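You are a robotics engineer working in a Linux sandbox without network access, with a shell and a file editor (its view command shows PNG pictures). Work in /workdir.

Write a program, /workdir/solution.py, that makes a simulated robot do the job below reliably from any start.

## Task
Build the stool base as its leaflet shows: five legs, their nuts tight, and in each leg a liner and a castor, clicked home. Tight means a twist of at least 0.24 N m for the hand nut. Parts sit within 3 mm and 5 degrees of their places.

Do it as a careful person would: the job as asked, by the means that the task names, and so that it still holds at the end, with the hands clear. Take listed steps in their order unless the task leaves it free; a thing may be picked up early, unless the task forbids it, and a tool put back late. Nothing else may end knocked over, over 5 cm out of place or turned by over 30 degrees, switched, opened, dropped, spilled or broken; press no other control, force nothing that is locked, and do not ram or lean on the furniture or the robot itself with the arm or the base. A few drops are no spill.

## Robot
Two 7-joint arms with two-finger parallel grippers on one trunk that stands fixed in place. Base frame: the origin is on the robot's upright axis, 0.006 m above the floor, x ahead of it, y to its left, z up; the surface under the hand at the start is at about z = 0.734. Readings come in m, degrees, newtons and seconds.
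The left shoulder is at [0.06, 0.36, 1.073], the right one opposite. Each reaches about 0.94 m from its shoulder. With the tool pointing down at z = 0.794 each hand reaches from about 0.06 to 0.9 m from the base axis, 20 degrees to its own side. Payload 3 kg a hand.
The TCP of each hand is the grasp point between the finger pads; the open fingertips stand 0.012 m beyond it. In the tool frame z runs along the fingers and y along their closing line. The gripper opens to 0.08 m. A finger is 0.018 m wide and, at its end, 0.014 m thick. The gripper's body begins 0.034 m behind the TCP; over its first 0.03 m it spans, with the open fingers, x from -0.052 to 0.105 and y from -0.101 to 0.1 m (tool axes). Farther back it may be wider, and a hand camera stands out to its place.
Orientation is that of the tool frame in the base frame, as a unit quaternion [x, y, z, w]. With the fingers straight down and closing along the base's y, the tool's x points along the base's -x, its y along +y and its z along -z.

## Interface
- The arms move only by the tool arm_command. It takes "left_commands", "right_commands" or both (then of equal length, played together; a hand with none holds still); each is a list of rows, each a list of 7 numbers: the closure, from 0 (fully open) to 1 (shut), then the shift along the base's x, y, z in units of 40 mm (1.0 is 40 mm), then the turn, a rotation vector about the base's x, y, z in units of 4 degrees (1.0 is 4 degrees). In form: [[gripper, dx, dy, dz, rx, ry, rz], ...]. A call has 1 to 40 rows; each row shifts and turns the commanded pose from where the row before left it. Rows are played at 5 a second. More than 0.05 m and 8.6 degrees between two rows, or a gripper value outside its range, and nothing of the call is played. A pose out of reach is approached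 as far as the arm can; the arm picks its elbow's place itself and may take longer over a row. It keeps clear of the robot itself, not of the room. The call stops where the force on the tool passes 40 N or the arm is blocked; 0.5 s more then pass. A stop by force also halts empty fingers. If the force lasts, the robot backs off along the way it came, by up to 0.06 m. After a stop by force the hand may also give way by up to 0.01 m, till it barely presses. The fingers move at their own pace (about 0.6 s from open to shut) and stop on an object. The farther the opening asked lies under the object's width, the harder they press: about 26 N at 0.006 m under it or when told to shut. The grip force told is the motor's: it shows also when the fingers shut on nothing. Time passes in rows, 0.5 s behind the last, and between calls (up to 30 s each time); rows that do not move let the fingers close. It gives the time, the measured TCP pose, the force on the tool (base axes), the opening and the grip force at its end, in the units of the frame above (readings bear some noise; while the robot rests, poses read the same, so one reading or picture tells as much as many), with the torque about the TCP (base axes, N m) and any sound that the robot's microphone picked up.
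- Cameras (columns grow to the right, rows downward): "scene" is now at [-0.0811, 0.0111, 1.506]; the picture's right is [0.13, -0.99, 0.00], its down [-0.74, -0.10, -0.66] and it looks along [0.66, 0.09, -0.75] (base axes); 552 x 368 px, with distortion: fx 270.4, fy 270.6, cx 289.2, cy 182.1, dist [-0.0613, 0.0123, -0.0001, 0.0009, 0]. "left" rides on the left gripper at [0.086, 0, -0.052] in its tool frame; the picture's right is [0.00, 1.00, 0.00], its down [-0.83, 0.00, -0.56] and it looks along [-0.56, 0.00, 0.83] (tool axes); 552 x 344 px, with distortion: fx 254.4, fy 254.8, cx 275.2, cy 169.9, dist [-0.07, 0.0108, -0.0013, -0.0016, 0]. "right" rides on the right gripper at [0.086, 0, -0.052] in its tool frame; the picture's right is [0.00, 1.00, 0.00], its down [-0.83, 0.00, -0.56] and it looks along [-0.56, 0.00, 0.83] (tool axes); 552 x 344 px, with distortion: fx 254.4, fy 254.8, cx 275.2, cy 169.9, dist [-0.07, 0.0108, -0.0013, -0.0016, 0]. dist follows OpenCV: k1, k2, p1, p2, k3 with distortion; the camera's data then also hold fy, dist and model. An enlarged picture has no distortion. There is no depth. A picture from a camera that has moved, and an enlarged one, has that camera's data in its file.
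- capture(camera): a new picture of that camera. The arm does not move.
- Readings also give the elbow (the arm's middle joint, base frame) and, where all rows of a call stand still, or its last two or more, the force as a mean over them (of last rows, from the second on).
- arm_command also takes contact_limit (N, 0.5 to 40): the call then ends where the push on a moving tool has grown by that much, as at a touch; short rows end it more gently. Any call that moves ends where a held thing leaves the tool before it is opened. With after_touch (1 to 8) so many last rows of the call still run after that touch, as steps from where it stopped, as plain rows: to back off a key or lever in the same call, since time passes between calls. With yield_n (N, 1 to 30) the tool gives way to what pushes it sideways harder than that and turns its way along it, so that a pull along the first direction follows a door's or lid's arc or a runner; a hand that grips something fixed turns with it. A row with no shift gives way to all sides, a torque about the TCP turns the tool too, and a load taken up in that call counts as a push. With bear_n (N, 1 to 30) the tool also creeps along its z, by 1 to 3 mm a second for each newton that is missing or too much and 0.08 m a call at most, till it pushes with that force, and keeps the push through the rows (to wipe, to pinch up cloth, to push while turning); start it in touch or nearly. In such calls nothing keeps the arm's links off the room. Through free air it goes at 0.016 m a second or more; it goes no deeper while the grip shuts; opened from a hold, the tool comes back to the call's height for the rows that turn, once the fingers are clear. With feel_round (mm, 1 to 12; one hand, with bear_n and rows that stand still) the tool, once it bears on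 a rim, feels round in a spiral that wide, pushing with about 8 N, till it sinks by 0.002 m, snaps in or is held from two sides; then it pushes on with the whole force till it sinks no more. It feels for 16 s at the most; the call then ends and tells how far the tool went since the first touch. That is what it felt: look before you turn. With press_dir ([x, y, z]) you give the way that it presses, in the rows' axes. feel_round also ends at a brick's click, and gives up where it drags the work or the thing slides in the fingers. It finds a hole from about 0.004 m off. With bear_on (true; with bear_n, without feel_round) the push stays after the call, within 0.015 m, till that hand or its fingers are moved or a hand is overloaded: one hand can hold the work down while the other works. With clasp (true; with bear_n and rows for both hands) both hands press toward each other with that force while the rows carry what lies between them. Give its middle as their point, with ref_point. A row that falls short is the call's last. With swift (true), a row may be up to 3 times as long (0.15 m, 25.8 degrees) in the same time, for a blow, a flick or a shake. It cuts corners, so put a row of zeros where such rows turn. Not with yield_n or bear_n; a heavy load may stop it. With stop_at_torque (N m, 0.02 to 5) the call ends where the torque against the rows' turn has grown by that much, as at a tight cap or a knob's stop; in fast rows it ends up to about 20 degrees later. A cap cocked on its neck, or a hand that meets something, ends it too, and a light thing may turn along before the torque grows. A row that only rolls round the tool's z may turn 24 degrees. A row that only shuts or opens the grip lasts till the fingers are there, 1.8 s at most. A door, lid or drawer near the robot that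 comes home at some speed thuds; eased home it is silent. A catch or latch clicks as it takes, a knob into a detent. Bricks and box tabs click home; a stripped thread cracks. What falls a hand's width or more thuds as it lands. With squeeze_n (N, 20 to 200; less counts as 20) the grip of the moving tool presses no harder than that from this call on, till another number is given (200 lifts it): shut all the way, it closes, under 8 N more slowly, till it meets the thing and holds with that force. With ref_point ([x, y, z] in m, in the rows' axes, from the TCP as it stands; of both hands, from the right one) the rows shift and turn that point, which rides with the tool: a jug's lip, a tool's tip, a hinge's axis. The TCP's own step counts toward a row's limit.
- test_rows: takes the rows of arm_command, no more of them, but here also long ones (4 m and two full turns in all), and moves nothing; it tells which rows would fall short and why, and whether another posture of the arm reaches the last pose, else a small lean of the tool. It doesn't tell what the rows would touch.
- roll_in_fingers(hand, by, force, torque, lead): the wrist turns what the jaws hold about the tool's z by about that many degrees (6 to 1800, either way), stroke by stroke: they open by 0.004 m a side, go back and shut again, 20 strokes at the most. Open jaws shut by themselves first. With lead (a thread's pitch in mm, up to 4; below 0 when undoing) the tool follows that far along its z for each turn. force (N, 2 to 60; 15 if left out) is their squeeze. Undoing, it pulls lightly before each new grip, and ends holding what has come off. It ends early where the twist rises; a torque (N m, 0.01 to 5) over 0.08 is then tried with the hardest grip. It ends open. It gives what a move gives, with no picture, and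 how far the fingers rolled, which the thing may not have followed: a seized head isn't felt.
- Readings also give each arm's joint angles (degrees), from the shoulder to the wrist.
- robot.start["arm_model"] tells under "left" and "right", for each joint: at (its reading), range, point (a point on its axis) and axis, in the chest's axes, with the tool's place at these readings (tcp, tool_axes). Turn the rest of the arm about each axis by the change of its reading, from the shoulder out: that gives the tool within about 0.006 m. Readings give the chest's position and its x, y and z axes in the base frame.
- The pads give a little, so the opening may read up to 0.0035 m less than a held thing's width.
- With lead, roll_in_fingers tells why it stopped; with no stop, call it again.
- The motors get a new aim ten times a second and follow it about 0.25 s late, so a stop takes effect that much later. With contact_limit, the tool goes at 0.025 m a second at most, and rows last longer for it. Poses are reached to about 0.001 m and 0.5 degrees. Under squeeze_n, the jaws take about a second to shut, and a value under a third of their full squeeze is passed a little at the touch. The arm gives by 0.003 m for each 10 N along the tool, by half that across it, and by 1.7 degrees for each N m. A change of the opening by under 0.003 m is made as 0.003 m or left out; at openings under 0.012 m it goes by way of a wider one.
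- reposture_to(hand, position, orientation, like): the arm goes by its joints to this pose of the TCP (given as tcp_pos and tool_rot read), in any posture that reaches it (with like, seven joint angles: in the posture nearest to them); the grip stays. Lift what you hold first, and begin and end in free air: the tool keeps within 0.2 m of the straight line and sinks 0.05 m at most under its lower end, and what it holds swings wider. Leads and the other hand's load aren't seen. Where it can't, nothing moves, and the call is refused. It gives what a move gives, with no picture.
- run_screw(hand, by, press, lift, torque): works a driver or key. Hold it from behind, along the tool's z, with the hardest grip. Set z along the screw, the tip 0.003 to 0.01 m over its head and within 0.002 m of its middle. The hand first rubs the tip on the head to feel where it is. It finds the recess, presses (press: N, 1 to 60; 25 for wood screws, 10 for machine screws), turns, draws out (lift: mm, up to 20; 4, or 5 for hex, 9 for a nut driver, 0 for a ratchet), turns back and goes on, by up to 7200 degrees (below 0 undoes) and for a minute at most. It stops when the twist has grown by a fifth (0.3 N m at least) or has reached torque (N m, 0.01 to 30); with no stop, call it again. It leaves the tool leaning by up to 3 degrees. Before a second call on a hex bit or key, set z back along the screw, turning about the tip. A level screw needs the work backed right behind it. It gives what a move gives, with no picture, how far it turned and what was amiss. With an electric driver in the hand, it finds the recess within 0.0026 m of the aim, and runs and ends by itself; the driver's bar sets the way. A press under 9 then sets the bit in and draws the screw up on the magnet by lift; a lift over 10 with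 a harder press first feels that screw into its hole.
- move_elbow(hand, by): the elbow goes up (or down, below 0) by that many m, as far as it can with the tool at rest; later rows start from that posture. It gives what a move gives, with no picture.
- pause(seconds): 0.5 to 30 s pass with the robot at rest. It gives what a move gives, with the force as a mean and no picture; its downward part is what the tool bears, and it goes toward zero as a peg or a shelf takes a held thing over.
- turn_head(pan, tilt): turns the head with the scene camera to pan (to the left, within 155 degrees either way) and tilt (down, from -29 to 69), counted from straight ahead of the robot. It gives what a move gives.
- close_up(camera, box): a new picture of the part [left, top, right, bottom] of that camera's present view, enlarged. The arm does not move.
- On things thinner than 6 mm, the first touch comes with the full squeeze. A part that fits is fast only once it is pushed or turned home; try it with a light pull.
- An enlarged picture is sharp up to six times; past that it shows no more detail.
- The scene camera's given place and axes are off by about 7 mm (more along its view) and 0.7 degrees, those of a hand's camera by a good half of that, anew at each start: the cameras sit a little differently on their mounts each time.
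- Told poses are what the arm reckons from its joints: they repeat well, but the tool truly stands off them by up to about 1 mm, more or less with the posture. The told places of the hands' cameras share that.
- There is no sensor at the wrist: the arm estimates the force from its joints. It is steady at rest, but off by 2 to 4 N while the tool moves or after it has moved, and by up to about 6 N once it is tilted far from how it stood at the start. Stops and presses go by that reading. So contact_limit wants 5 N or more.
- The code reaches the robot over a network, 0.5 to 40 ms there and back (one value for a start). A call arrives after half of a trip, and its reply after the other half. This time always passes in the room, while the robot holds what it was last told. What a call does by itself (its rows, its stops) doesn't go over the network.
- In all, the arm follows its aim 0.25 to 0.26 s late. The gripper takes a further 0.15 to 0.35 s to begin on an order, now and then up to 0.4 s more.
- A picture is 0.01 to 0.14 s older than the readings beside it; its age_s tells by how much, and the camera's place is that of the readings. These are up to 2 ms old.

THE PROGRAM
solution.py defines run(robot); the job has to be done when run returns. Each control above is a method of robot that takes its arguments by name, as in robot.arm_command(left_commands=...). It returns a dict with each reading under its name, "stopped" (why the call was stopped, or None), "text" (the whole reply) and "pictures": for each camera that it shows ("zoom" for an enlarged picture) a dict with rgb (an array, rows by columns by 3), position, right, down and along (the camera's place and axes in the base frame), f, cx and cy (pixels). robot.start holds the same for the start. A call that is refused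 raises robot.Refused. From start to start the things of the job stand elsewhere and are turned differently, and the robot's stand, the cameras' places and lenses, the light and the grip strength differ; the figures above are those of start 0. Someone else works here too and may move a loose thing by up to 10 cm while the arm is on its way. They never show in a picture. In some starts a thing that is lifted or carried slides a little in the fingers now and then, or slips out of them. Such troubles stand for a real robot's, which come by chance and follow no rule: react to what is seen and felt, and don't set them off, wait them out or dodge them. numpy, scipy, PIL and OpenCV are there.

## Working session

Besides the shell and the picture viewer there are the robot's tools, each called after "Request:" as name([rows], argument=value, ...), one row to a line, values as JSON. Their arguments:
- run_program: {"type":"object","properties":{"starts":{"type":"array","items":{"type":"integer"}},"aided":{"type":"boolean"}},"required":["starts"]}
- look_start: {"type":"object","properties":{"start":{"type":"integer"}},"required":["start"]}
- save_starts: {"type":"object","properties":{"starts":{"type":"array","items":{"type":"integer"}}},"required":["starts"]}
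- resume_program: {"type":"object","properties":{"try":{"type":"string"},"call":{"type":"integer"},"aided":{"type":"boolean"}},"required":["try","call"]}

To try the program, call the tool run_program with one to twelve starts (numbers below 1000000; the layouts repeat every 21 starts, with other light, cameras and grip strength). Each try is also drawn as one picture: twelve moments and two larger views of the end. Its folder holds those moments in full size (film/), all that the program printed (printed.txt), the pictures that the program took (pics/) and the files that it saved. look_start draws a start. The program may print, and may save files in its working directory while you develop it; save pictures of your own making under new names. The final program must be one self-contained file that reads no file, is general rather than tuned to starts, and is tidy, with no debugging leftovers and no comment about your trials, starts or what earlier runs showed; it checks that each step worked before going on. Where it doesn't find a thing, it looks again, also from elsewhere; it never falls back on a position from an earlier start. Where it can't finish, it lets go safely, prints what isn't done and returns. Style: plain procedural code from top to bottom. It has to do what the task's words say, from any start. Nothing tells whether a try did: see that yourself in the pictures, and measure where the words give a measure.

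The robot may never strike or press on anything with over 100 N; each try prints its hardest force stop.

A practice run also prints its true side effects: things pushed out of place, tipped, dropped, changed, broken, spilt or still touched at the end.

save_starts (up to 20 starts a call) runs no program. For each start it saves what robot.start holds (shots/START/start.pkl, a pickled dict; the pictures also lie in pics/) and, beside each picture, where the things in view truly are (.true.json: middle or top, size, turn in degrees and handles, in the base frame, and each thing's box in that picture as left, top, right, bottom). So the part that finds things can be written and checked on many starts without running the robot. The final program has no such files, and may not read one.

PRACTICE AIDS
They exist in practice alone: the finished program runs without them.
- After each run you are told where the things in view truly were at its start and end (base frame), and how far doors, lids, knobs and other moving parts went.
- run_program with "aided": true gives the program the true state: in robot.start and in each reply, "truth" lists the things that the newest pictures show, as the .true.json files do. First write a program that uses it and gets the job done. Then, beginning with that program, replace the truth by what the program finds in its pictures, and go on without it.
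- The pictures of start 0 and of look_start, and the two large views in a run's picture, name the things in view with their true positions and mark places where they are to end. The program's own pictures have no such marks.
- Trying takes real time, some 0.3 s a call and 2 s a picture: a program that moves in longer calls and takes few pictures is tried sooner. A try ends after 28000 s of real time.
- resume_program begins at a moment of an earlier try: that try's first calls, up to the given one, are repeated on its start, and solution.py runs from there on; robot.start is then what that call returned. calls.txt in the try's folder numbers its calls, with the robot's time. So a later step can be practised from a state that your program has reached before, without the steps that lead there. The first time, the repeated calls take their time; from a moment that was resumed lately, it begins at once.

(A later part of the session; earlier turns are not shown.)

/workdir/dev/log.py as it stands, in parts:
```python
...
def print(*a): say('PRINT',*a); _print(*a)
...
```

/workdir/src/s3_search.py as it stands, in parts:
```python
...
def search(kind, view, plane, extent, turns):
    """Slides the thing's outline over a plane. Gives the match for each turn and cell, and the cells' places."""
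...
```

```bash
cd /workdir/src; cat s8_skills.py s9_run.py
```

```text
# ---------------------------------------------------------------- handling the parts

def confirm(robot, hand, part):
    """Looks from where the hand is whether the part is where it should be, and refines its pose."""
    model, seen = SHAPES[part["kind"]], dict(part)
    fit([seen], [look(robot, hand, spot(part), model["radius"] + 0.008)], (0.001, 0.001, 0.0003, 0.2, 0.2, 1),
        others(part))
    part["sure"] = seen["score"] > 0.75 * model["least"] and norm(spot(seen) - spot(part)) < 0.004
    if part["sure"]:
        part["pose"] = seen["pose"]
    return part["sure"]


def come_over(robot, hand, part, pose, width):
    """Brings the open hand over the part for a last look. Gives the tool pose corrected by that."""
    grip = inv(part["pose"]) @ pose
    take_turn(robot, hand)
    travel(robot, hand, stand_off(pose))
    jaws(robot, hand, width)
    if not confirm(robot, hand, part):
        raise Setback(f"the {part['kind']} is not where it was")
    return part["pose"] @ grip


def come_down(robot, hand, pose):
    glide(robot, hand, shifted(pose, 0.04 * way_out(pose)))
    if not glide(robot, hand, shifted(pose, 0.003 * way_out(pose)), 0.005, contact_limit=8):
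        FAILED.append(pose)
        back_off(robot, hand)
        raise Setback("the hand met something on its way down")
    trim(robot, hand, shifted(pose, 0.003 * way_out(pose)))
    play(robot, hand, [np.r_[-0.003 * way_out(pose), 0, 0, 0]])


def back_off(robot, hand):
    pose = tool(hand)
    glide(robot, hand, shifted(pose, 0.045 * way_out(pose)), 0.01)
    glide(robot, hand, stand_off(pose))


def grasp(robot, hand, part, grip, approach):
    poses, widths, _, _ = grips(part["kind"])
    turn, gap, _ = approach
    pose = come_over(robot, hand, part, part["pose"] @ poses[grip] @ turn, widths[grip] + 2 * gap)
    come_down(robot, hand, pose)
    jaws(robot, hand, 0, squeeze_n=200)
    if abs(opening(hand) - widths[grip]) > 0.005:
        FAILED.append(pose)
        part["sure"] = False
        jaws(robot, hand, widths[grip] + 2 * gap)
        back_off(robot, hand)
        raise Setback(f"the fingers did not get the {part['kind']}")
    ARMS[hand].update(load=part, hold=inv(poses[grip]), width=widths[grip], source=part["pose"])


def lift(robot, hand):
    pose, part = tool(hand), ARMS[hand]["load"]
    if not glide(robot, hand, shifted(pose, 0.06 * UP), 0.005, contact_limit=12):
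        FAILED.append(pose)
        push(robot, hand, pose, 5)
        let_go(robot, hand)
        raise Setback(f"the {part['kind']} is caught")
    part["seat"] = None


def let_go(robot, hand):
    """Opens the hand, backs off and sees where the part has come to rest."""
    arm = ARMS[hand]
    part, arm["load"] = arm["load"], None
    jaws(robot, hand, arm["width"] + 0.012)
    back_off(robot, hand)
    if confirm(robot, hand, part) and seat_of(part) is not None:
        part["seat"] = seat_of(part)
    else:
        inspect(robot, part)


def measure_hold(robot, hand):
    """Finds how the part sits in the fingers. Gives by how much its nose had moved."""
    arm, pose = ARMS[hand], tool(hand)
    part, model = arm["load"], SHAPES[arm["load"]["kind"]]
    view = look(robot, hand, spot(part), model["radius"] + 0.006)
    guesses = []
    for x, z, pitch in product((0, -0.005, 0.005), (0, -0.005, 0.005), (0, -10, 10)):
        guesses.append(dict(part, pose=pose @ frame(x, 0, z, pitch=pitch) @ arm["hold"]))
        fit(guesses[-1:], [view], (0.002, 0.001, 0.002, 2, 5, 2), [], axes=pose[:3, :3])
    if part["kind"] == "castor":
        guesses.append(dict(guesses[0]))
        sweep_stem(guesses[-1], [view], [], view["screens"])
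    best = max(guesses, key=evidence)
    best = guesses[0] if guesses[0]["score"] > best["score"] - 0.05 else best
    if best["score"] < 0.6 * model["least"]:
        raise Setback(f"the {part['kind']} sits wrong in the fingers")
    slip = norm(apply(best["pose"], model["nose"]) - apply(part["pose"], model["nose"]))
    part.update(best)
    arm["hold"] = inv(pose) @ part["pose"]
    return slip


def push(robot, hand, target, force, rim=np.inf, touch=0.0):
    """Goes straight down toward the pose till the tool bears with that force or something clicks, and eases off.

    While more than rim short, it bears with a light touch only and feels round in a spiral where it catches.
    The arm's give would push the tool outward, so the aim leans inward and yields to side forces.
    Gives how far the tool stayed short of the pose.
    """
    arm, rest, clicks = ARMS[hand], np.array(READINGS[hand + "_ft_force"]), READINGS["clicks"]
    inward = unit(arm["point"][0, :2] - target[:2, 3])
    give, caught_at, feels = (tool(hand) - arm["aim"])[2, 3], np.inf, 0
    for _ in range(90):
        load, off = READINGS[hand + "_ft_force"] - rest, twist_to(target, tool(hand))
        limit = touch if off[2] > rim else force
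        if off[2] < caught_at - 0.003:
            caught_at, feels = off[2], 0
        if norm(load) > limit + 10 or off[2] < -0.003 or norm(off[:2]) > 0.005:
            break
        if load[2] < limit:
            growth = (tool(hand) - arm["aim"])[2, 3] - give
            give += growth
            aside = 0.35 * growth * inward * (load[2] > 2.5) + (load - load.clip(-2, 2))[:2] / 4000
            play(robot, hand, [np.r_[aside, -np.clip((limit - load[2]) / 2000, 0.001, 0.003), -0.5 * off[3:]]])
        elif off[2] > rim and feels < 16:
            feels += 1
            play(robot, hand, [np.r_[0.00016 * (feels + 2) * SPOKES[feels % 5][:3, 0], 0, 0, 0]])
        else:
            break
        if READINGS["stopped"] or READINGS["clicks"] > clicks:
            break
    short = (tool(hand) - target)[2, 3]
    glide(robot, hand, tool(hand), 0.008)
    return short


def put(robot, hand, goals, seat=None):
    """Takes the held part to the handiest of these poses. At a seat it aims by sight, and tries again if it misses."""
    arm = ARMS[hand]
    part, clicks = arm["load"], READINGS["clicks"]
    kind, model = part["kind"], SHAPES[part["kind"]]
    depth, rim = (0, np.inf) if seat is None else (model["depth"], model["rim"])
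    for _ in range(4):
        poses = goals @ inv(arm["hold"])
        costs = effort(shifted(poses, 0.003 * UP), arm["width"] + 0.012, obstacles(part))[HANDS.index(hand)]
        if costs.min() == np.inf:
            break
        goal, views = goals[costs.argmin()], []
        travel(robot, hand, stand_off(shifted(poses[costs.argmin()], (depth - 0.01) * UP)))
        for height in 0.006, 0.003:
            if measure_hold(robot, hand) > 0.005:
                glide(robot, hand, shifted(tool(hand), 0.02 * UP))
                break
            if seat is not None:
                change = sight_seat(robot, hand, kind, seat, views)
                goal, goals = change @ goal, change @ goals
            target = goal @ inv(arm["hold"])
            hover(robot, hand, shifted(target, (depth + height) * UP))
        else:
            trim(robot, hand, shifted(target, (depth + 0.003) * UP))
            short = push(robot, hand, target, 28 if depth and kind in STEPS[2:] else 6, rim, model["touch"])
            if short < rim:
                part["fast"] = kind == "castor" and READINGS["clicks"] > clicks
                part["pose"] = shifted(goal, max(short, 0) * UP)
                let_go(robot, hand)
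                return
            glide(robot, hand, shifted(tool(hand), max(depth - short, 0) * UP + 0.02 * UP), 0.005)
    FAILED.append(poses[costs.argmin()])
    raise Setback(f"the {kind} could not be set in place")


def hover(robot, hand, pose):
    """Lowers the held part to a pose in free air."""
    if (tool(hand) - pose)[2, 3] > 0.024:
        glide(robot, hand, shifted(pose, 0.024 * UP), 0.01, contact_limit=9)
    if READINGS["stopped"] or not glide(robot, hand, pose, 0.005, contact_limit=9):
        FAILED.append(pose)
        glide(robot, hand, shifted(tool(hand), 0.04 * UP))
        raise Setback("something is in the way")


def sight_seat(robot, hand, kind, seat, views):
    """Adds a view of the seat and fits its place anew. Gives the change."""
    base, before = base_of(kind, seat), mouth(kind, seat)
    views.append(look(robot, hand, before[:3, 3], 0.085 if base["kind"] == "hub" else 0.025))
    views[-1]["screens"] += solids_of([ARMS[hand]["load"]])
    seen = dict(base)
    fit([seen], views, (0.001, 0.001, 0.0003, 0.01, 0.01, 0.3), others(base, ARMS[hand]["load"]),
        (0.003, 0.002, 0.001, 0.001))
    if seen["score"] > 0.35 and seen["seen"] > 30:
        base["pose"] = seen["pose"]
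    return mouth(kind, seat) @ inv(before)


def nudge(robot, hand, part, stroke):
    start = come_over(robot, hand, part, stroke[0], 0.04)
    jaws(robot, hand, 0)
    come_down(robot, hand, start)
    glide(robot, hand, stroke[-1], 0.004, contact_limit=8)
    part["pose"] = shifted(part["pose"], 0.8 * (tool(hand) - start)[:3, 3])
    glide(robot, hand, moved(tool(hand), 0.1 * twist_to(stroke[-1], start)))
    back_off(robot, hand)
    jaws(robot, hand, 0.06)
    inspect(robot, part)


def carry_out(robot, move):
    hand, part = HANDS[move["side"]], move["part"]
    if "stroke" in move:
        nudge(robot, hand, part, move["stroke"])
        return
    grasp(robot, hand, part, move["grip"], move["approach"])
    lift(robot, hand)
    put(robot, hand, move["goals"], move["seat"])
    part["halted"] = True


def handiest(poses, width, spared):
    """The hand and the one of these tool poses that cost least."""
    costs = effort(poses, width, obstacles(spared))
    if costs.min() == np.inf:
        raise Setback(f"no hand gets at the {spared['kind']}")
    side, best = cheapest(costs)
    return HANDS[side], poses[best]


def roll(robot, hand, angle, stride, **options):
    """Turns the tool about its own axis. Gives how far it got."""
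    count, before = int(np.ceil(abs(angle) / stride)) or 1, joints(hand)[6]
    step = np.r_[0, 0, 0, np.radians(angle / count) * ARMS[hand]["aim"][:3, 2]]
    if play(robot, hand, [step] * count, **options)["stopped"]:
        return (joints(hand)[6] - before) * ARMS[hand]["sense"]
    return angle


def tighten(robot, nut):
    """Spins the nut down with a light grip; then, with a firm one, it has to stand a slow twist of 0.4 N m."""
    middle = frame(*spot(nut), yaw=heading(nut["pose"][:3, 0]))
    poses = np.array([middle @ upright(z=0.006, yaw=yaw) for yaw in np.arange(22.5, 360, 45)])
    hand, _ = handiest(poses, 0.041, nut)
    wound_back = poses[np.abs(postures(hand, poses)[0][:, 6] + 45 + 135 * ARMS[hand]["sense"]).argmin()]
    come_down(robot, hand, come_over(robot, hand, nut, wound_back, 0.041))
    lowest, turned, snug = spot(the("hub"))[2] + 0.06, 0, False
    for _ in range(18):
        jaws(robot, hand, 0, squeeze_n=200 if snug else 20)
        if abs(opening(hand) - 0.03) > 0.004:
            break
        if not snug:
            play(robot, hand, [np.r_[0, 0, np.clip(lowest - tool(hand)[2, 3], -0.001, 0), 0, 0, 0]])
        angle, stride = (15, 1.5) if snug else (260 - turned, 22.5)
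        turned += roll(robot, hand, angle, stride, stop_at_torque=0.4 if snug else 0.3)
        resisted = "torque" in str(READINGS["stopped"])
        nut["fast"], snug = snug and resisted, resisted
        if nut["fast"] or READINGS["stopped"] and not resisted:
            break
        jaws(robot, hand, 0.041)
        turned += roll(robot, hand, min(245 - turned, 0) if snug else -45 * round(turned / 45), 22.5)
    nut["pose"] = tool(hand) @ inv(upright(z=0.006, yaw=22.5))
    jaws(robot, hand, 0.041)
    back_off(robot, hand)
    inspect(robot, nut)
    nut["fast"] &= nut["seat"] is not None and proud(nut, nut["seat"])[2] < -0.006


def press_liner(robot, liner):
    """Presses the liner home with the shut fingers."""
    poses = np.array([tips_at(frame(*spot(liner) + 0.004 * UP, yaw=yaw), tilt) @ upright(yaw=side)
                      for yaw in range(0, 360, 15) for tilt in (0, 25, 35, 45, 52) for side in (0, 180)])
    hand, pose = handiest(poses, 0.0, liner)
    pose = come_over(robot, hand, liner, pose, 0.04)
    jaws(robot, hand, 0)
    come_down(robot, hand, shifted(pose, 0.003 * UP))
    way = proud(liner, liner["seat"])[2] * UP
    short = push(robot, hand, shifted(pose, -way), 31)
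    liner["pose"] = shifted(liner["pose"], max(short, 0) * UP - way)
    back_off(robot, hand)
    jaws(robot, hand, 0.04)
    if not confirm(robot, hand, liner):
        inspect(robot, liner)
    liner["fast"] = liner["seat"] is not None and proud(liner, liner["seat"])[2] < 0.002


def press_castor(robot, castor):
    """Grips the castor anew, as squarely over its stem as can be, and presses till it clicks."""
    picks, approaches = picking(castor)
    picks += 300 * norm((grips("castor")[0][:, :3, 3] - SHAPES["castor"]["nose"])[:, :2], axis=1)
    if picks.min() == np.inf:
        raise Setback("no hand gets at the castor")
    (side, grip), clicks = cheapest(picks), READINGS["clicks"]
    hand = HANDS[side]
    grasp(robot, hand, castor, grip, APPROACHES[approaches[side, grip]])
    goal = home("castor", castor["seat"], heading(castor["pose"][:3, 0]))
    push(robot, hand, goal @ inv(ARMS[hand]["hold"]), 31)
    castor.update(pose=goal, fast=READINGS["clicks"] > clicks)
    if not castor["fast"]:
        FAILED.append(tool(hand))
    let_go(robot, hand)


def put_aside(robot, hand):
    """Frees the hand: the part goes on a free spot or back where it came from, or else down where it is."""
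    arm = ARMS[hand]
    try:
        put(robot, hand, np.concatenate([*resting_places(arm["load"]), [arm["source"]]]))
    except Setback:
        if arm["load"]:
            glide(robot, hand, shifted(tool(hand), (spot(the("jig")) - tool(hand)[:3, 3]) * UP), 0.005, contact_limit=6)
            let_go(robot, hand)


# ---------------------------------------------------------------- the job

ORDER = (2, 3, 4, 1, 0)   # the far seats first, so that nothing has to be reached over


def is_done(kind, seat):
    part = the(kind, seat)
    return part is not None and (kind == "leg" or part.get("fast", False))


def next_job(tries):
    """The first step that is still open, at its first seat. A seat that gives trouble waits for the others."""
    jobs = [(kind, seat) for step, kind in enumerate(STEPS) for seat in ORDER if tries[kind, seat] < 15
            and not is_done(kind, seat) and all(is_done(earlier, seat) for earlier in STEPS[:step])]
    return min(jobs, key=lambda job: (STEPS.index(job[0]), tries[job] // 5), default=None)


def advance(robot, kind, seat, margin):
    """Brings such a part to the seat, or makes the one that is there fast."""
    if the(kind, seat):
        {"nut": tighten, "liner": press_liner, "castor": press_castor}[kind](robot, the(kind, seat))
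    else:
        carry_out(robot, plan(kind, seat, margin))


def free_hands(robot):
    for hand in HANDS:
        if ARMS[hand]["load"]:
            put_aside(robot, hand)


def build(robot):
    """Works through the steps, with a look over the table before each and after every setback."""
    tries, setbacks, surveyed = Counter(), Counter(), None
    while job := next_job(tries):
        kind, seat = job
        try:
            if surveyed != kind:
                free_hands(robot)
                survey(robot)
                surveyed = kind
                continue
            advance(robot, kind, seat, 0.008 + 0.006 * (setbacks[job] % 5))
        except (Setback, robot.Refused) as setback:
            print(f"{kind} {seat + 1}: {setback}")
            setbacks[job] += 1
            surveyed = None
            if missing(kind) and not the(kind, seat):
                THINGS.append(dict(kind=kind, pose=home(kind, seat), sure=False))
        tries[job] += 1


def run(robot):
    read_start(robot.start)
    try:
        find_jig(robot)
        build(robot)
        free_hands(robot)
        park(robot, *HANDS)
    except (Setback, robot.Refused) as setback:
        print(f"Stopped: {setback}.")
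    undone = [f"{kind} {seat + 1}" for kind in STEPS for seat in range(5) if not is_done(kind, seat)]
    print("Not done: " + ", ".join(undone) if undone else "The stool base is built.")
```

```bash
cd /workdir/src; cat s2_vision.py s3_search.py
```

```text
# ---------------------------------------------------------------- pictures and edges

def camera_pose(picture):
    pose = frame(*picture["position"])
    pose[:3, :3] = Rotation.from_matrix(np.array([picture[k] for k in ("right", "down", "along")]).T).as_matrix()
    return pose


def boost(colours):
    """The gain that makes an edge in the shade count about as much as one in the light."""
    return 8 / np.sqrt(np.maximum(colours.mean(-1), 0) + 8)


def make_view(camera, picture, screens=()):
    """An enlarged picture made ready for fitting. Screens are solids that stand in its way."""
    image = cv2.GaussianBlur(picture["rgb"].astype(np.float32), (0, 0), 0.9)
    noise = np.median(norm(image[1:] - image[:-1], axis=2) * boost(image[1:]))
    return dict(camera=camera, told=camera_pose(picture), image=image, noise=noise, f=picture["f"],
                centre=np.array([picture["cx"], picture["cy"]]), screens=list(screens))


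def eye_of(view):
    return view["told"] @ CAMERAS[view["camera"]]["error"]


def project(view, points):
    local = apply(inv(eye_of(view)), points)
    return view["f"] * local[..., :2] / np.maximum(local[..., 2:], 1e-3) + view["centre"]


def rays(view, pixels):
    return unit(np.c_[(pixels - view["centre"]) / view["f"], np.ones(len(pixels))]) @ eye_of(view)[:3, :3].T


def on_level(view, pixels, z):
    eye, ray = eye_of(view)[:3, 3], rays(view, pixels)
    return eye + ray * (z - eye[2]) / np.minimum(ray[:, 2:], -1e-3)


def in_picture(view, pixels, margin=4):
    return ((pixels > margin) & (pixels < np.array(view["image"].shape[1::-1]) - 1 - margin)).all(-1)


def outline(kind, eye):
    """Points and tangents of the edges that a thing shows to an eye, both in its own frame."""
    model = SHAPES[kind]
    edges = [model["edges"]]
    for place, (radius, _, half, _, bevel) in model["rods"]:
        middle, axis = place[:3, 3], place[:3, 2] * (half - bevel)
        side = unit(np.cross(axis, eye - middle)) * radius
        for sign in (-1, 1):
            edges.append(line(middle + sign * side - axis, middle + sign * side + axis, model["pitch"]))
            if bevel:
                rim = circle(shifted(place, sign * axis), radius - bevel, model["pitch"])
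                out = unit(np.cross(rim[:, 3:], eye - rim[:, :3]))
                out *= np.sign((out * (rim[:, :3] - middle - sign * axis)).sum(1, keepdims=True))
                rim[:, :3] += bevel * out
                edges.append(rim[sign * out @ place[:3, 2] > -0.02])
    edges = np.vstack(edges)
    return edges[~hidden(edges[:, :3], eye, model["solids"], -0.0001)]


def visible_edges(view, thing, screens):
    pose, eye = thing["pose"], eye_of(view)[:3, 3]
    edges = outline(thing["kind"], apply(inv(pose), eye))
    points, tangents = apply(pose, edges[:, :3]), edges[:, 3:] @ pose[:3, :3].T
    keep = in_picture(view, project(view, points)) & (np.abs((tangents * unit(points - eye)).sum(1)) < 0.95)
    keep[keep] = ~hidden(points[keep], eye, screens, 0.001)
    return points[keep], tangents[keep]


def match_edges(view, points, tangents, reach):
    """Looks for each model edge within reach across it. Gives directions, gaps along them and weights."""
    eye = eye_of(view)[:3, 3]
    pixels = project(view, points)
    along = unit(project(view, points + 1e-4 * tangents) - pixels)
    across = along[:, ::-1] * (-1, 1)
    normals = unit(np.cross(points - eye, tangents))
    gain = ((project(view, points + 1e-4 * normals) - pixels) * across).sum(1) / 1e-4
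    span = max(2.0, np.ceil(reach * np.median(np.abs(gain))))
    offsets = np.arange(-span - 1, span + 1.1, 0.5)
    grid = pixels[:, None] + across[:, None] * offsets[:, None]
    strips = [cv2.remap(view["image"], (grid + slide * along[:, None]).astype(np.float32), None, cv2.INTER_CUBIC,
                        borderMode=cv2.BORDER_REPLICATE) for slide in (-2, 0, 2)]
    profile = sum(strips) / 3
    slope = norm(profile[:, 2:] - profile[:, :-2], axis=2)
    before, here, after = slope[:, :-2], slope[:, 1:-1], slope[:, 2:]
    skew = norm(strips[2] - strips[0], axis=2)[:, 2:-2] / (4 * here + 1e-3)
    strength = np.maximum(here * boost(profile[:, 2:-2]) - 1.5 * view["noise"], 0)
    strength = strength / (strength + 2) * (here >= before) * (here >= after) / (1 + (skew / (0.15 + 60 * reach)) ** 4)
    best = np.arange(len(points)), (strength * np.exp(-(offsets[2:-2] / span) ** 2)).argmax(1)
    peak = 0.25 * (before - after)[best] / np.minimum((before - 2 * here + after)[best], -1e-6)
    return normals, (offsets[2:-2][best[1]] + peak.clip(-0.5, 0.5)) / gain, strength[best], 1 / np.abs(gain)


def screens_for(view, thing, things):
    """The solids that may hide some of the thing in this view."""
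    solids = solids_of([t for t in things if t is not thing])
    frames, sizes = pack(solids)
    sight = unit(spot(thing) - eye_of(view)[:3, 3])
    off = norm(np.cross(frames[:, :3, 3] - spot(thing), sight), axis=1) - norm(sizes[:, :3], axis=1)
    return view["screens"] + [s for s, o in zip(solids, off) if o < SHAPES[thing["kind"]].get("radius", 1)]


def fit(things, views, slack, around, reaches=(0.004, 0.003, 0.002, 0.001, 0.001), axes=np.eye(3), calibrate=()):
    """Moves the things till their edges lie on those in the views; the things around may hide them.

    Slack is how far each may be off at first: shifts and turns, along and about the axes. The mounts
    of the cameras in calibrate are fitted too. Each thing gets a score, the share of its edges found,
    and the number of edge points seen.
    """
    first = [thing["pose"] for thing in things]
    size = 6 * (len(things) + len(calibrate))
    prior = np.diag(np.tile([0.005] * 3 + [0.01] * 3, size // 6) ** -2.0)
    for i, off in enumerate(np.broadcast_to(slack, (len(things), 6))):
        scale = np.kron(np.eye(2), axes) / np.r_[off[:3], np.radians(off[3:])]
        prior[6 * i:6 * i + 6, 6 * i:6 * i + 6] = scale @ scale.T
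    screens = [[screens_for(view, thing, around) for view in views] for thing in things]
    for reach in reaches:
        rows = [np.zeros((0, size + 4))]
        for (i, thing), (j, view) in product(enumerate(things), enumerate(views)):
            points, tangents = visible_edges(view, thing, screens[i][j])
            if len(points) < 8 or thing.get("only_in", view) is not view:
                continue
            normals, gaps, strength, pixel = match_edges(view, points, tangents, reach)
            slopes = np.zeros((len(points), size // 6, 6))
            slopes[:, i] = np.c_[normals, np.cross(points - spot(thing), normals)]
            if view["camera"] in calibrate:
                eye = eye_of(view)
                slopes[:, len(things) + calibrate.index(view["camera"])] = -np.c_[
                    normals @ eye[:3, :3], np.cross(points - eye[:3, 3], normals) @ eye[:3, :3]]
            blur = np.hypot(0.4 * pixel, 0.0002)
            rows.append(np.c_[slopes.reshape(-1, size), gaps, strength, blur, np.full(len(points), i)])
        rows = np.vstack(rows)
        slopes, (gaps, strength, blur, owner) = rows[:, :size], rows[:, size:].T
        drift = np.concatenate([twist_to(a, thing["pose"]) for a, thing in zip(first, things)]
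                               + [twist_to(np.eye(4), CAMERAS[camera]["error"]) for camera in calibrate])
        step = np.zeros(size)
        for _ in range(6):
            weight = strength / (2 * blur) ** 2 / (1 + ((gaps - slopes @ step) / np.maximum(reach / 4, blur)) ** 2)
            step = np.linalg.solve((slopes.T * weight) @ slopes + prior, slopes.T @ (weight * gaps) - prior @ drift)
        found = strength * np.exp(-((gaps - slopes @ step) / (2.2 * blur)) ** 2)
        for i, (thing, twist) in enumerate(zip(things, step.reshape(-1, 6))):
            seen = np.sum(owner == i)
            thing.update(pose=moved(thing["pose"], twist), seen=seen, score=found[owner == i].sum() / (seen + 5))
        for camera, twist in zip(calibrate, step.reshape(-1, 6)[len(things):]):
            CAMERAS[camera]["error"] = CAMERAS[camera]["error"] @ moved(np.eye(4), twist)


# ---------------------------------------------------------------- finding things in pictures

@lru_cache(maxsize=None)
def attitudes(kind, thorough):
    """The ways a thing may lie: the usual ones, or all."""
    if kind == "hub":
        angles = product([0], [0], range(-36, 36, 2))
    elif kind == "leg":
        angles = product((-22, 0, 22) if thorough else [0], (-12, 0, 12) if thorough else [0], range(0, 360, 3))
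    elif kind == "castor" and thorough:
        angles = [(roll, pitch, yaw) for pitch in np.arange(-90, 91, 22.5) for yaw in range(0, 360, 15)
                  for roll in np.linspace(0, 360, max(1, 4 * round(4 * np.cos(np.radians(pitch)))), endpoint=False)]
    elif kind == "castor":
        angles = product((-90, 0, 90), [0], range(0, 360, 20))
    else:
        angles = [(0, 0, 0), (0, 0, 15), (0, 0, 30), (180, 0, 0),
                  *product([0], (25, 50, 75, 100) if thorough else [80], range(0, 360, 20))]
    return np.array([frame(0, 0, 0, *a) for a in angles])


@lru_cache(maxsize=None)
def template(kind, direction):
    edges = outline(kind, unit(np.array(direction, float)))
    return edges[np.linspace(0, len(edges) - 1, 90).astype(int)]


def flatten(view, plane, cells, grain):
    """The view projected on the xy plane of that pose, so many cells to each side of its origin."""
    x, y = np.mgrid[-cells:cells + 1, -cells:cells + 1] * grain
    pixels = project(view, apply(plane, np.stack([x, y, 0 * x], -1)))
    blur = 0.4 * grain * view["f"] / norm(plane[:3, 3] - eye_of(view)[:3, 3])
    image = cv2.GaussianBlur(view["image"], (0, 0), blur)
    flat = cv2.remap(image, pixels.astype(np.float32), None, cv2.INTER_LINEAR, borderMode=cv2.BORDER_REPLICATE)
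    return flat, in_picture(view, pixels)


def search(kind, view, plane, extent, turns):
    """Slides the thing's outline over a plane. Gives the match for each turn and cell, and the cells' places."""
    grain, eye = SHAPES[kind]["grain"], eye_of(view)[:3, 3]
    toward = np.rint(7 * unit(eye - plane[:3, 3]) @ turns[:, :3, :3]).astype(int)
    edges = np.array([template(kind, tuple(direction)) for direction in toward])
    poses, eye = inv(plane) @ shifted(turns, plane[:3, 3]), apply(inv(plane), eye)
    a, b = (apply(poses, edges[..., :3] + step * edges[..., 3:]) - eye for step in (0, 1e-4))
    a, b = (eye[:2] - p[..., :2] * eye[2] / p[..., 2:] for p in (a, b))
    offsets, slants = np.rint(a / grain).astype(int), np.rint(heading(b - a) / 22.5).astype(int) % 8
    cells, rim = int(extent / grain), np.abs(offsets).max()
    image, inside = flatten(view, plane, cells + rim, grain)
    dx, dy = np.gradient(image, axis=(0, 1)) * boost(image)[..., None]
    slope = np.array([norm(dy * np.cos(t) - dx * np.sin(t), axis=2) for t in np.radians(22.5 * np.arange(8))])
    maps = np.maximum(slope - np.roll(slope, 4, 0), 0) / (slope.max(0) + 4) * inside
    windows = np.lib.stride_tricks.sliding_window_view(maps.astype(np.float32), (2 * cells + 1,) * 2, (1, 2))
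    match = np.array([windows[s, o[:, 0] + rim, o[:, 1] + rim].mean(0) for s, o in zip(slants, offsets)])
    x, y = np.mgrid[-cells:cells + 1, -cells:cells + 1] * grain
    return match, apply(plane, np.stack([x, y, 0 * x], -1))


def facing(view, point):
    sight = unit(eye_of(view)[:3, 3] - point)
    return frame(*point, pitch=np.degrees(np.arccos(sight[2])), yaw=heading(sight))


def evidence(thing):
    return (thing["score"] - 0.2) * thing["seen"]


def locate(kind, view, near, extent, around, turns=None, tries=6, slack=(0.01, 0.01, 0.01, 10, 10, 10)):
    """The best fit of such a thing near a point."""
    turns = attitudes(kind, True) if turns is None else turns
    plane = frame(*near) if kind in ("hub", "leg") else facing(view, near)
    match, places = search(kind, view, plane, extent, turns)
    match, guesses = match.reshape(len(turns), -1), []
    best = match.max(1)
    while len(guesses) < tries and best.max() >= 0:
        i = best.argmax()
        guesses.append(dict(kind=kind, pose=shifted(turns[i], places.reshape(-1, 3)[match[i].argmax()])))
        best[norm(turns - turns[i], axis=(1, 2)) < 0.6] = -1
        fit(guesses[-1:], [view], slack, around, (0.004, 0.003, 0.002, 0.0015))
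    thing = max(guesses, key=evidence)
    fit([thing], [view], slack, around, (0.002, 0.0015, 0.001))
    return thing


def sweep_stem(castor, views, around, solids):
    """The wheels look alike all round, so the stem is tried at every angle about their axle that has room."""
    poses = castor["pose"] @ np.array([frame(pitch=pitch, yaw=yaw) for pitch in range(0, 360, 6) for yaw in (0, 180)])
    room = distance(apply(poses, SHAPES["castor"]["nose"]), solids, 0.0)
    guesses = [dict(castor, pose=pose) for pose in poses[room == room.max()]]
    for reaches in (0.003,), (0.002, 0.001, 0.001):
        for guess in guesses:
            fit([guess], views, (0.001, 0.001, 0.001, 1, 4, 1), around, reaches, guess["pose"][:3, :3])
        guesses = sorted(guesses, key=evidence)[-12:]
    castor.update(guesses[-1])


def looks_right(view, kind, point):
    """Whether it is as bright round the point, against the whole view, as such a part is, and not brown like wood."""
    pixels = project(view, skin([box(frame(*point), *[0.012] * 3)], 0.007)).astype(np.float32)
    colour = np.median(cv2.remap(view["image"], pixels[None], None, cv2.INTER_LINEAR)[0], axis=0) + 3
    darkest, brightest = np.median(view["image"][::4, ::4].mean(2)) * np.array(SHAPES[kind]["shade"])
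    return darkest < colour.mean() < brightest and (colour[0] < 1.8 * colour[2] or kind == "leg")


def find_hub(view, near, extent, turns):
    return max((locate("hub", view, near + z * UP, extent, [], turns, 1, (0.02, 0.02, 0.02, 0.01, 0.01, 5))
                for z in (-0.024, -0.012, 0, 0.012, 0.024)), key=evidence)


def fit_cameras(hub_views, other_views, pads):
    """Fits the hub, the jig and the cameras' mounts: first to where each view shows the hub, then to all edges."""
    hub, jig, cameras = the("hub"), the("jig"), tuple(CAMERAS)
    turns = np.array([frame(yaw=heading(hub["pose"][:3, 0]) + turn) for turn in range(-12, 13, 2)])
    sightings = [find_hub(view, spot(hub), 0.06, turns) for view in hub_views]
    rows, places = [0.1 * np.eye(12)[3:]], [np.zeros(9)]
    for view, seen in zip(hub_views, sightings):
        row = np.eye(3, 12) - np.kron(np.eye(4)[1 + cameras.index(view["camera"])], view["told"][:3, :3])
        rows.append(row * (seen["score"] > 0.45))
        places.append(spot(seen) * (seen["score"] > 0.45))
    solution = np.linalg.lstsq(np.vstack(rows), np.concatenate(places), rcond=None)[0].reshape(4, 3)
    hub["pose"] = frame(*solution[0], yaw=np.median([heading(seen["pose"][:3, 0]) for seen in sightings]))
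    jig["pose"] = hub["pose"]
    for camera, shift in zip(cameras, solution[1:]):
        CAMERAS[camera]["error"] = frame(*shift)
    level, fixed = (0.01, 0.01, 0.01, 0.01, 0.01, 3), (1e-5, 1e-5, 1e-5, 0.01, 0.01, 0.01)
    fit([hub], hub_views, level, [], calibrate=cameras)
    fit([hub, jig, *pads], hub_views + other_views, [level] * 2 + [fixed] * len(pads), THINGS,
        (0.007, 0.005, 0.004, 0.003, 0.002, 0.001, 0.001), calibrate=cameras)
```

```bash
cd /workdir/dev; ls; cat build.sh log.py ed.py o; cat mock.py p1.py; ls ../runs | tail -30
```

```text
ba.py
build.sh
c1.py
calib.pkl
e.py
e1.py
e2.py
e3.py
e4.py
e5.py
e6.py
e7.py
ed.py
fin.py
hubs.pkl
kin.py
kinlib.py
lay.py
layouts.pkl
lib0.py
lib1.py
log.py
m1.py
m2.py
m3.py
m4.py
mock.py
o
p1.py
parts.pkl
pp.py
r1.py
r2.py
r3.py
r4.py
r5.py
r6.py
r7.py
r8.py
show.py
sv.py
t.py
t0.py
t1.py
t2.py
t3.py
t4.py
t5.py
t6.py
t6p.py
t7.py
t7p.py
t8.py
t9.py
v1.py
v2.py
v3.py
vis.py
x1.py
x2.py
x3.py
#!/bin/sh
cat /workdir/src/s[1-9]*.py "$@" > /workdir/solution.py; python3 -m py_compile /workdir/solution.py; wc -l /workdir/solution.py


import pickle,time,traceback
np.set_printoptions(precision=1,suppress=True,linewidth=200)
LOG=[]; OUT=open('out.txt','w'); TRUTH={}
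KN={'stool leg':'leg','hand nut':'nut','socket liner':'liner','new castor':'castor'}
MID=dict(castor=(0,0,-.0135),liner=(0,0,-.008),leg=(0,0,0),nut=(0,0,0))
_print=print
def say(*a): _print('%6.1f'%READINGS.get('t',0),'#%d'%CALLS[0],*a,file=OUT,flush=True)
CALLS=[0]; NPIC=[0]
class Spy:
    def __init__(s,r): s.r=r; s.start=r.start; s.Refused=r.Refused
    def __getattr__(s,n):
        def f(**k):
            CALLS[0]+=1
            try: o=getattr(s.r,n)(**k)
            except s.Refused as e: say('REFUSED',n,str(e)[:150]); raise
            if n=='close_up': TRUTH['now']=o.get('truth'); TRUTH['rgb']=o['pictures']['zoom']['rgb']
            if o.get('stopped') and 'asked' not in o['stopped']: say('STOP',n,o['stopped'][:150])
            for l in o['text'].split('\n'):
                if 'heard' in l or 'out of reach' in l: say('TEXT',l[:150])
            return o
        return f
def slim(t): return {k:v for k,v in t.items() if k not in('only_in','views')}
def state(): return dict(things=[slim(t) for t in THINGS],errors={c:CAMERAS[c]['error'] for c in CAMERAS},readings={k:v for k,v in READINGS.items() if k not in('pictures','arm_model','truth','text')})
_look=look
def look(robot,camera,point,radius):
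    v=_look(robot,camera,point,radius); v['id']=len(LOG)
    LOG.append(dict({k:x for k,x in v.items() if k!='image'},jpg=cv2.imencode('.png',TRUTH['rgb'])[1],truth=TRUTH['now'],point=point,radius=radius,call=CALLS[0],**state())); return v
def err(t):
    p=apply(t['pose'],MID[t['kind']]); T=[x for x in TRUTH.get('now') or [] if KN.get(x['name'])==t['kind']]
    if not T: return ''
    x=min(T,key=lambda x:norm(x['centre']-p)); return 'err %s tilt %.0f/%s'%((p-x['centre'])*1000,np.degrees(np.arccos(t['pose'][2,2].clip(-1,1))),x['tilt'])
def where(t): return apply(inv(the('jig')['pose']),spot(t))*1000
_inspect=inspect
def inspect(robot,part):
    p=spot(part); s0=part.get('score',0); _inspect(robot,part)
    say('inspect v%d'%(len(LOG)-2),part['kind'],where(part).round(),'score %.2f>%.2f'%(s0,part['score']),'moved %.0f'%(norm(spot(part)-p)*1000),'seat',part['seat'],'' if any(t is part for t in THINGS) else 'GONE',err(part))
def dump():
    LOG.append(state()); pickle.dump(LOG,open('log.pkl','wb')); LOG.pop()
def finish(robot):
    pickle.dump(robot.start,open('start.pkl','wb')); dump(); robot.turn_head(pan=150,tilt=-20); robot.capture(camera='scene')
    for h in HANDS:
        try: travel(robot,h,upright(.35,.62 if h=='left' else -.62,1.1,90 if h=='left' else -90)@frame(pitch=-30)); robot.capture(camera=h)
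        except Exception: pass
def tw(t): return np.r_[t[:3]*1000,np.degrees(t[3:])]
def desc(T): return 'lean %.0f cam%+.1f slant %.0f'%(np.degrees(np.arccos(-T[2,2].clip(-1,1))),T[2,0],np.degrees(np.arcsin(T[2,1])))
_confirm=confirm
def confirm(robot,hand,part):
    p=part['pose']; r=_confirm(robot,hand,part); say('  confirm v%d'%(len(LOG)-1),part['kind'],r,'score %.2f'%LASTFIT[0]['score'],tw(twist_to(p,LASTFIT[0]['pose'])),err(part)); return r
LASTFIT=[None]; _fit=fit
def fit(things,*a,**k): _fit(things,*a,**k); LASTFIT[0]=things[0]
_measure_hold=measure_hold
def measure_hold(robot,hand):
    h=ARMS[hand]['hold']; part=ARMS[hand]['load']; r=_measure_hold(robot,hand)
    say('  hold v%d'%(len(LOG)-1),'score %.2f n%d'%(part['score'],part['seen']),tw(twist_to(h,ARMS[hand]['hold'])),'open',opening(hand),err(part)); return r
_sight_seat=sight_seat
def sight_seat(robot,hand,kind,seat,views):
    m=mouth(kind,seat); r=_sight_seat(robot,hand,kind,seat,views); say('  sight v%d'%(len(LOG)-1),'score %.2f n%d'%(LASTFIT[0]['score'],LASTFIT[0]['seen']),tw(twist_to(m,mouth(kind,seat)))[[0,1,2,5]]); return r
TRACE=[]; _play=play
def play(robot,hand,steps,**k):
    r=_play(robot,hand,steps,**k); TRACE.append((tool(hand),np.r_[r[hand+'_ft_force'],r[hand+'_moment']],opening(hand))); return r
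_push=push; PUSHES=[]
def push(robot,hand,target,*a):
    f0=np.r_[READINGS[hand+'_ft_force'],READINGS[hand+'_moment']]; TRACE[:]=[(tool(hand),f0,opening(hand))]; r=_push(robot,hand,target,*a)
    A=np.array([np.r_[tw(twist_to(target,t)),f-f0,o*1000] for t,f,o in TRACE]); PUSHES.append(A)
    say('  push p%d short %.1f'%(len(PUSHES)-1,r*1000),'from',A[0,:2],'end',A[-2,:6],'F',A[-2,6:9],'open',A[-2,-1].round(1),' '.join('%.0f:%.0f'%(a[2],a[8]) for a in A[1:-1] if a[8]>2.5)); return r
_plan=plan
def plan(kind,seat,margin):
    t=time.time(); m=_plan(kind,seat,margin); p=m['part']
    if 'stroke' in m: say('PLAN NUDGE',kind,seat,p['kind'],where(p).round(),HANDS[m['side']],'cost %.1f'%m['cost'],tw(twist_to(*m['stroke'][::2]))[:2],desc(m['stroke'][0])); return m
    G=grips(p['kind']); g=G[0][m['grip']]
    say('PLAN',kind,seat,p['kind'],where(p).round(),HANDS[m['side']],'cost %.1f'%m['cost'],'grip',(g[:3,3]*1000).round(),'%.0f'%(G[1][m['grip']]*1000),m['approach'][2],desc(p['pose']@g),'->',m['seat'],desc(m['goals'][0]@g),'%.0fs'%(time.time()-t)); return m
_roll=roll
def roll(robot,hand,angle,stride,**k):
    r=_roll(robot,hand,angle,stride,**k)
    if angle>0: say('    roll %.0f of %.0f'%(r,angle),'q7',joints(hand)[6],READINGS[hand+'_ft_force'],READINGS[hand+'_moment'][2],opening(hand),str(READINGS['stopped'])[:40])
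    return r
def print(*a): say('PRINT',*a); _print(*a)
_advance=advance; T0=time.time(); LIMIT=9000
def advance(robot,kind,seat,margin):
    if time.time()-T0>LIMIT: raise TimeoutError('dev limit')
    _advance(robot,kind,seat,margin)
    if is_done(kind,seat): say('DONE',kind,seat,'wall %.0f'%(time.time()-T0))
_run=run
def run(robot):
    robot=Spy(robot)
    try: _run(robot)
    except Exception: print(traceback.format_exc()[-600:])
    pickle.dump(PUSHES,open('push.pkl','wb')); finish(robot)
import glob
def sub(*pairs):
    """replace unique text in whichever src/dev file has it"""
    for a,b in zip(pairs[::2],pairs[1::2]):
        hits=[p for p in glob.glob('/workdir/src/s*.py')+['/workdir/dev/log.py'] for _ in range(open(p).read().count(a))]
        assert len(hits)==1,(a,hits)
        s=open(hits[0]).read(); open(hits[0],'w').write(s.replace(a,b))
def fn(name,text):
    """replace a whole top-level function in src"""
    import re
    for p in glob.glob('/workdir/src/s*.py'):
        s=open(p).read(); m=re.search(r'^def '+name+r'\(.*?(?=^\n\n\S|\Z)',s,re.S|re.M)
        if m:
            new=text.strip('\n')+'\n' if text else ''
            open(p,'w').write(s[:m.start()]+new+s[m.end()+(0 if text else 2):]); return
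    raise KeyError(name)
#!/bin/sh
# usage: o run [grep pattern]
sed 's/  */ /g; s/\[ /[/g; s/\. / /g; s/\.\]/]/g; s/ \]/]/g; s/^ //; s/-0\([] ]\)/0\1/g; s/score //; s/slant 0 //g' /workdir/runs/$1*/out.txt | cut -d' ' -f2- | grep -E "${2:-.}" | cut -c1-${3:-200}
import os,pickle,sys
os.environ['OMP_NUM_THREADS']='1'
d=os.path.abspath(sys.argv[1]); os.chdir('/tmp')
exec(compile(open('/workdir/solution.py').read(),'/workdir/solution.py','exec'))
L=pickle.load(open(d+'/log.pkl','rb')); S=pickle.load(open(d+'/start.pkl','rb'))
class R:
    start=S; width=0
    class Refused(Exception): pass
    def __init__(s): s.r=dict(S,stopped=None,text=''); s.n=0
    def set(s,h,T): s.r[h+'_tcp_pos']=T[:3,3].tolist(); s.r[h+'_tool_rot']=Rotation.from_matrix(T[:3,:3]).as_quat().tolist(); s.r[h+'_joint angles']=postures(h,T[None])[0][0].tolist()
    def reposture_to(s,hand,position,orientation,like):
        T=frame(*position);T[:3,:3]=Rotation.from_quat(orientation).as_matrix(); s.set(hand,T); return dict(s.r)
    def arm_command(s,**k):
        for h in HANDS:
            if h+'_commands' not in k: continue
            T=tool(h); assert 1<=len(k[h+'_commands'])<=40
            for r in k[h+'_commands']: T=moved(T,np.r_[np.array(r[1:4])*.04,np.radians(r[4:])*4])
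            s.set(h,T); s.r[h+'_opening']=(1-r[0])*.08 or s.width
        s.n+='stop_at_torque' in k
        return dict(s.r,stopped='torque as asked' if 'stop_at_torque' in k and s.n%5 in(3,4) else None,text='heard: snap' if np.random.rand()<.08 else '')
    def close_up(s,**k): return dict(s.r,pictures=dict(zoom=S['pictures'][k['camera']]))
    def turn_head(s,**k): return dict(s.r)
    def capture(s,**k): return dict(s.r)
    def pause(s,**k): return dict(s.r)
def _fit(things,*a,**k):
    for t in things: t.update(score=.7,seen=100)
def locate(kind,view,near,*a,**k): return dict(kind=kind,pose=frame(*near),score=0,seen=100)
def sweep_stem(*a): pass
def find_jig(robot):
    e=next(e for e in L if len(e['things'])==22 and all(t.get('sure') for t in e['things'][2:])); THINGS[:]=e['things']
    if '017' in d: THINGS[-1]['pose']=the('jig')['pose']@frame(.099,.278,.0325)
_grasp=grasp
def grasp(robot,hand,part,grip,approach): R.width=grips(part['kind'])[1][grip]; _grasp(robot,hand,part,grip,approach)
run(R())
exec(open('t0.py').read())
def restore(d,i=-1):
    global L
    L=pickle.load(open(d+'/log.pkl','rb')); ARMS.clear(); read_start(pickle.load(open(d+'/start.pkl','rb'))); at(i); return L
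def at(i):
    e=L[i]; THINGS[:]=[dict(t) for t in e['things']]; READINGS.update(e['readings'])
    for c in CAMERAS: CAMERAS[c]['error']=e['errors'][c]
def vw(i):
    e=L[i]; rgb=cv2.imdecode(e['jpg'],1); return dict(e,target=e['point'],rgb=rgb,image=cv2.GaussianBlur(rgb.astype(np.float32),(0,0),.9))
def where(p): return (apply(inv(the('jig')['pose']),p[:3,3])*1000).round()
def desc(T): return 'lean %.0f cam%+.1f slant %.0f'%(np.degrees(np.arccos(-T[2,2].clip(-1,1))),T[2,0],np.degrees(np.arcsin(T[2,1])))
def mock(verbose=True):
    out=[]
    for kind in STEPS:
        for seat in ORDER:
            for n in range(7):
                if the(kind,seat) or not base_of(kind,seat): break
                t=time.time()
                try: m=plan(kind,seat,.008)
                except Setback as e: out.append('FAIL %s%d'%(kind,seat)); verbose and print(out[-1]); break
                p=m['part']; G=grips(p['kind']); g=G[0][m['grip']]; c=effort(m['goals']@g,G[1][m['grip']]+.012,obstacles(p))[m['side']]; goal=m['goals'][c.argmin()]
                if verbose: print(kind,seat,p['kind'],where(p['pose']),HANDS[m['side']],'cost %.1f'%m['cost'],'grip',(g[:3,3]*1000).round(),'%.0f'%(G[1][m['grip']]*1000),m['approach'][2],desc(p['pose']@g),'->',m['seat'],where(goal),desc(goal@g),'%.1fs'%(time.time()-t))
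                out.append('%s%s%s:%.0f'%(p['kind'][:2],HANDS[m['side']][0].upper(),'-' if m['seat'] is None else m['seat'],m['cost']))
                p['pose']=goal; p['seat']=m['seat'] if m['seat']==seat else None
    return out
if __name__=='__main__' and sys.argv[0].endswith('p1.py'):
    restore(sys.argv[1]); J=the('jig')['pose']; THINGS[-1]['pose']=J@frame(.099,.278,.0325)
    print([len(grips(k)[0]) for k in STEPS]); mock()
020_start70
020_start71
020_start72
020_start73
020_start74
021_start64
021_start65
021_start70
021_start75
021_start76
021_start77
021_start78
021_start79
021_start80
021_start81
021_start82
021_start83
024_start1002
024_start1003
024_start1014
024_start1016
024_start1018
024_start2107
024_start2117
024_start2118
024_start2123
024_start2126
024_start2141
024_start2160
025_start2123
```

```bash
cd /workdir/dev; for s in 2107 2118 1002; do tail -2 ../runs/024_start$s/out.txt | cut -c1-150; done; python3 - <<'E'
import re,glob,numpy as np
np.set_printoptions(precision=1,suppress=True,linewidth=200)
for f in sorted(glob.glob('../runs/02[014]_*/out.txt')):
    kind=None
    for l in open(f):
        m=re.search(r'PLAN \w+ \d (\w+)',l)
        if m: kind=m.group(1)
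        m=re.search(r'hold (v\d+) score (\S+) n(\d+) \[(.*?)\]',l)
        if m:
            t=np.array(m.group(4).split(),float)
            if np.linalg.norm(t[:3])>4 or np.linalg.norm(t[3:])>(4 if kind=='leg' else 12): print(f[8:-8],kind,m.group(1),m.group(2),m.group(3),t)
E
```

```text
2180.3 #1662 DONE castor 0 wall 3772
2185.5 #1664 PRINT The stool base is built.
1984.8 #1609 DONE castor 0 wall 3483
1990.0 #1610 PRINT The stool base is built.
2075.2 #1590 DONE castor 0 wall 3616
2079.6 #1591 PRINT The stool base is built.
020_start63 leg v95 0.73 108 [ 1.4 -0.2  0.1 -1.  10.   0.5]
020_start63 leg v115 0.56 225 [ 9.3  0.3 10.9  0.3 -0.3 -0. ]
020_start63 leg v116 0.75 226 [-7.9  0.3  2.6 -0.3  0.4  0.1]
020_start67 leg v122 0.66 100 [ 1.7 -0.4  1.3  0.3 12.6  0.1]
020_start68 liner v238 0.60 156 [ 0.3 -0.3 -7.5  0.9  1.4  0.1]
020_start69 liner v227 0.59 112 [  1.9   0.1  -0.2  -2.  -24.2  -1.1]
020_start69 liner v290 0.48 161 [-1.1 -0.4 -5.2 -6.5 -0.8  1.1]
020_start69 liner v315 0.55 158 [-0.7  0.2 -2.1 -1.7 18.6  0. ]
020_start69 liner v334 0.62 169 [ 0.4  0.2 -5.1  6.1  7.6 -0.5]
020_start69 liner v359 0.72 122 [  2.    0.2  -6.2  -0.1 -33.2  -0. ]
021_start64 leg v87 0.61 188 [ 3.6  0.  10.8  0.3  0.4 -0.3]
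021_start64 leg v94 0.71 96 [-3.  -0.1  4.1 -0.3  0.   0. ]
021_start80 leg v101 0.69 102 [-3.2  0.2  3.5 -0.3  0.9 -0.4]
024_start1003 leg v132 0.64 91 [-2.4 -0.   3.8  0.4  0.7  0.5]
024_start1016 leg v136 0.63 93 [-0.3  0.7  4.7  0.8  1.2  0.1]
024_start1016 nut v146 0.52 90 [ 0.7  0.1 -5.9 -0.2 24.8 -0.1]
024_start1016 nut v147 0.54 95 [  0.7  -0.7   5.3  -0.2 -24.5   0.1]
024_start2117 castor v250 0.77 138 [-3.4 -0.3  4.4  0.5  0.2  0.6]
024_start2123 leg v128 0.67 73 [-2.2  0.5  3.6  0.1  1.8  0.3]
024_start2123 leg v130 0.73 74 [ 6.  -0.3 -1.6  0.1 -1.8 -0.3]
024_start2123 leg v131 0.65 82 [-7.5  0.4  1.1  0.   1.5  0.3]
024_start2141 leg v96 0.67 78 [ 2.   0.6 -3.5  0.2  0.3 -0.1]
```

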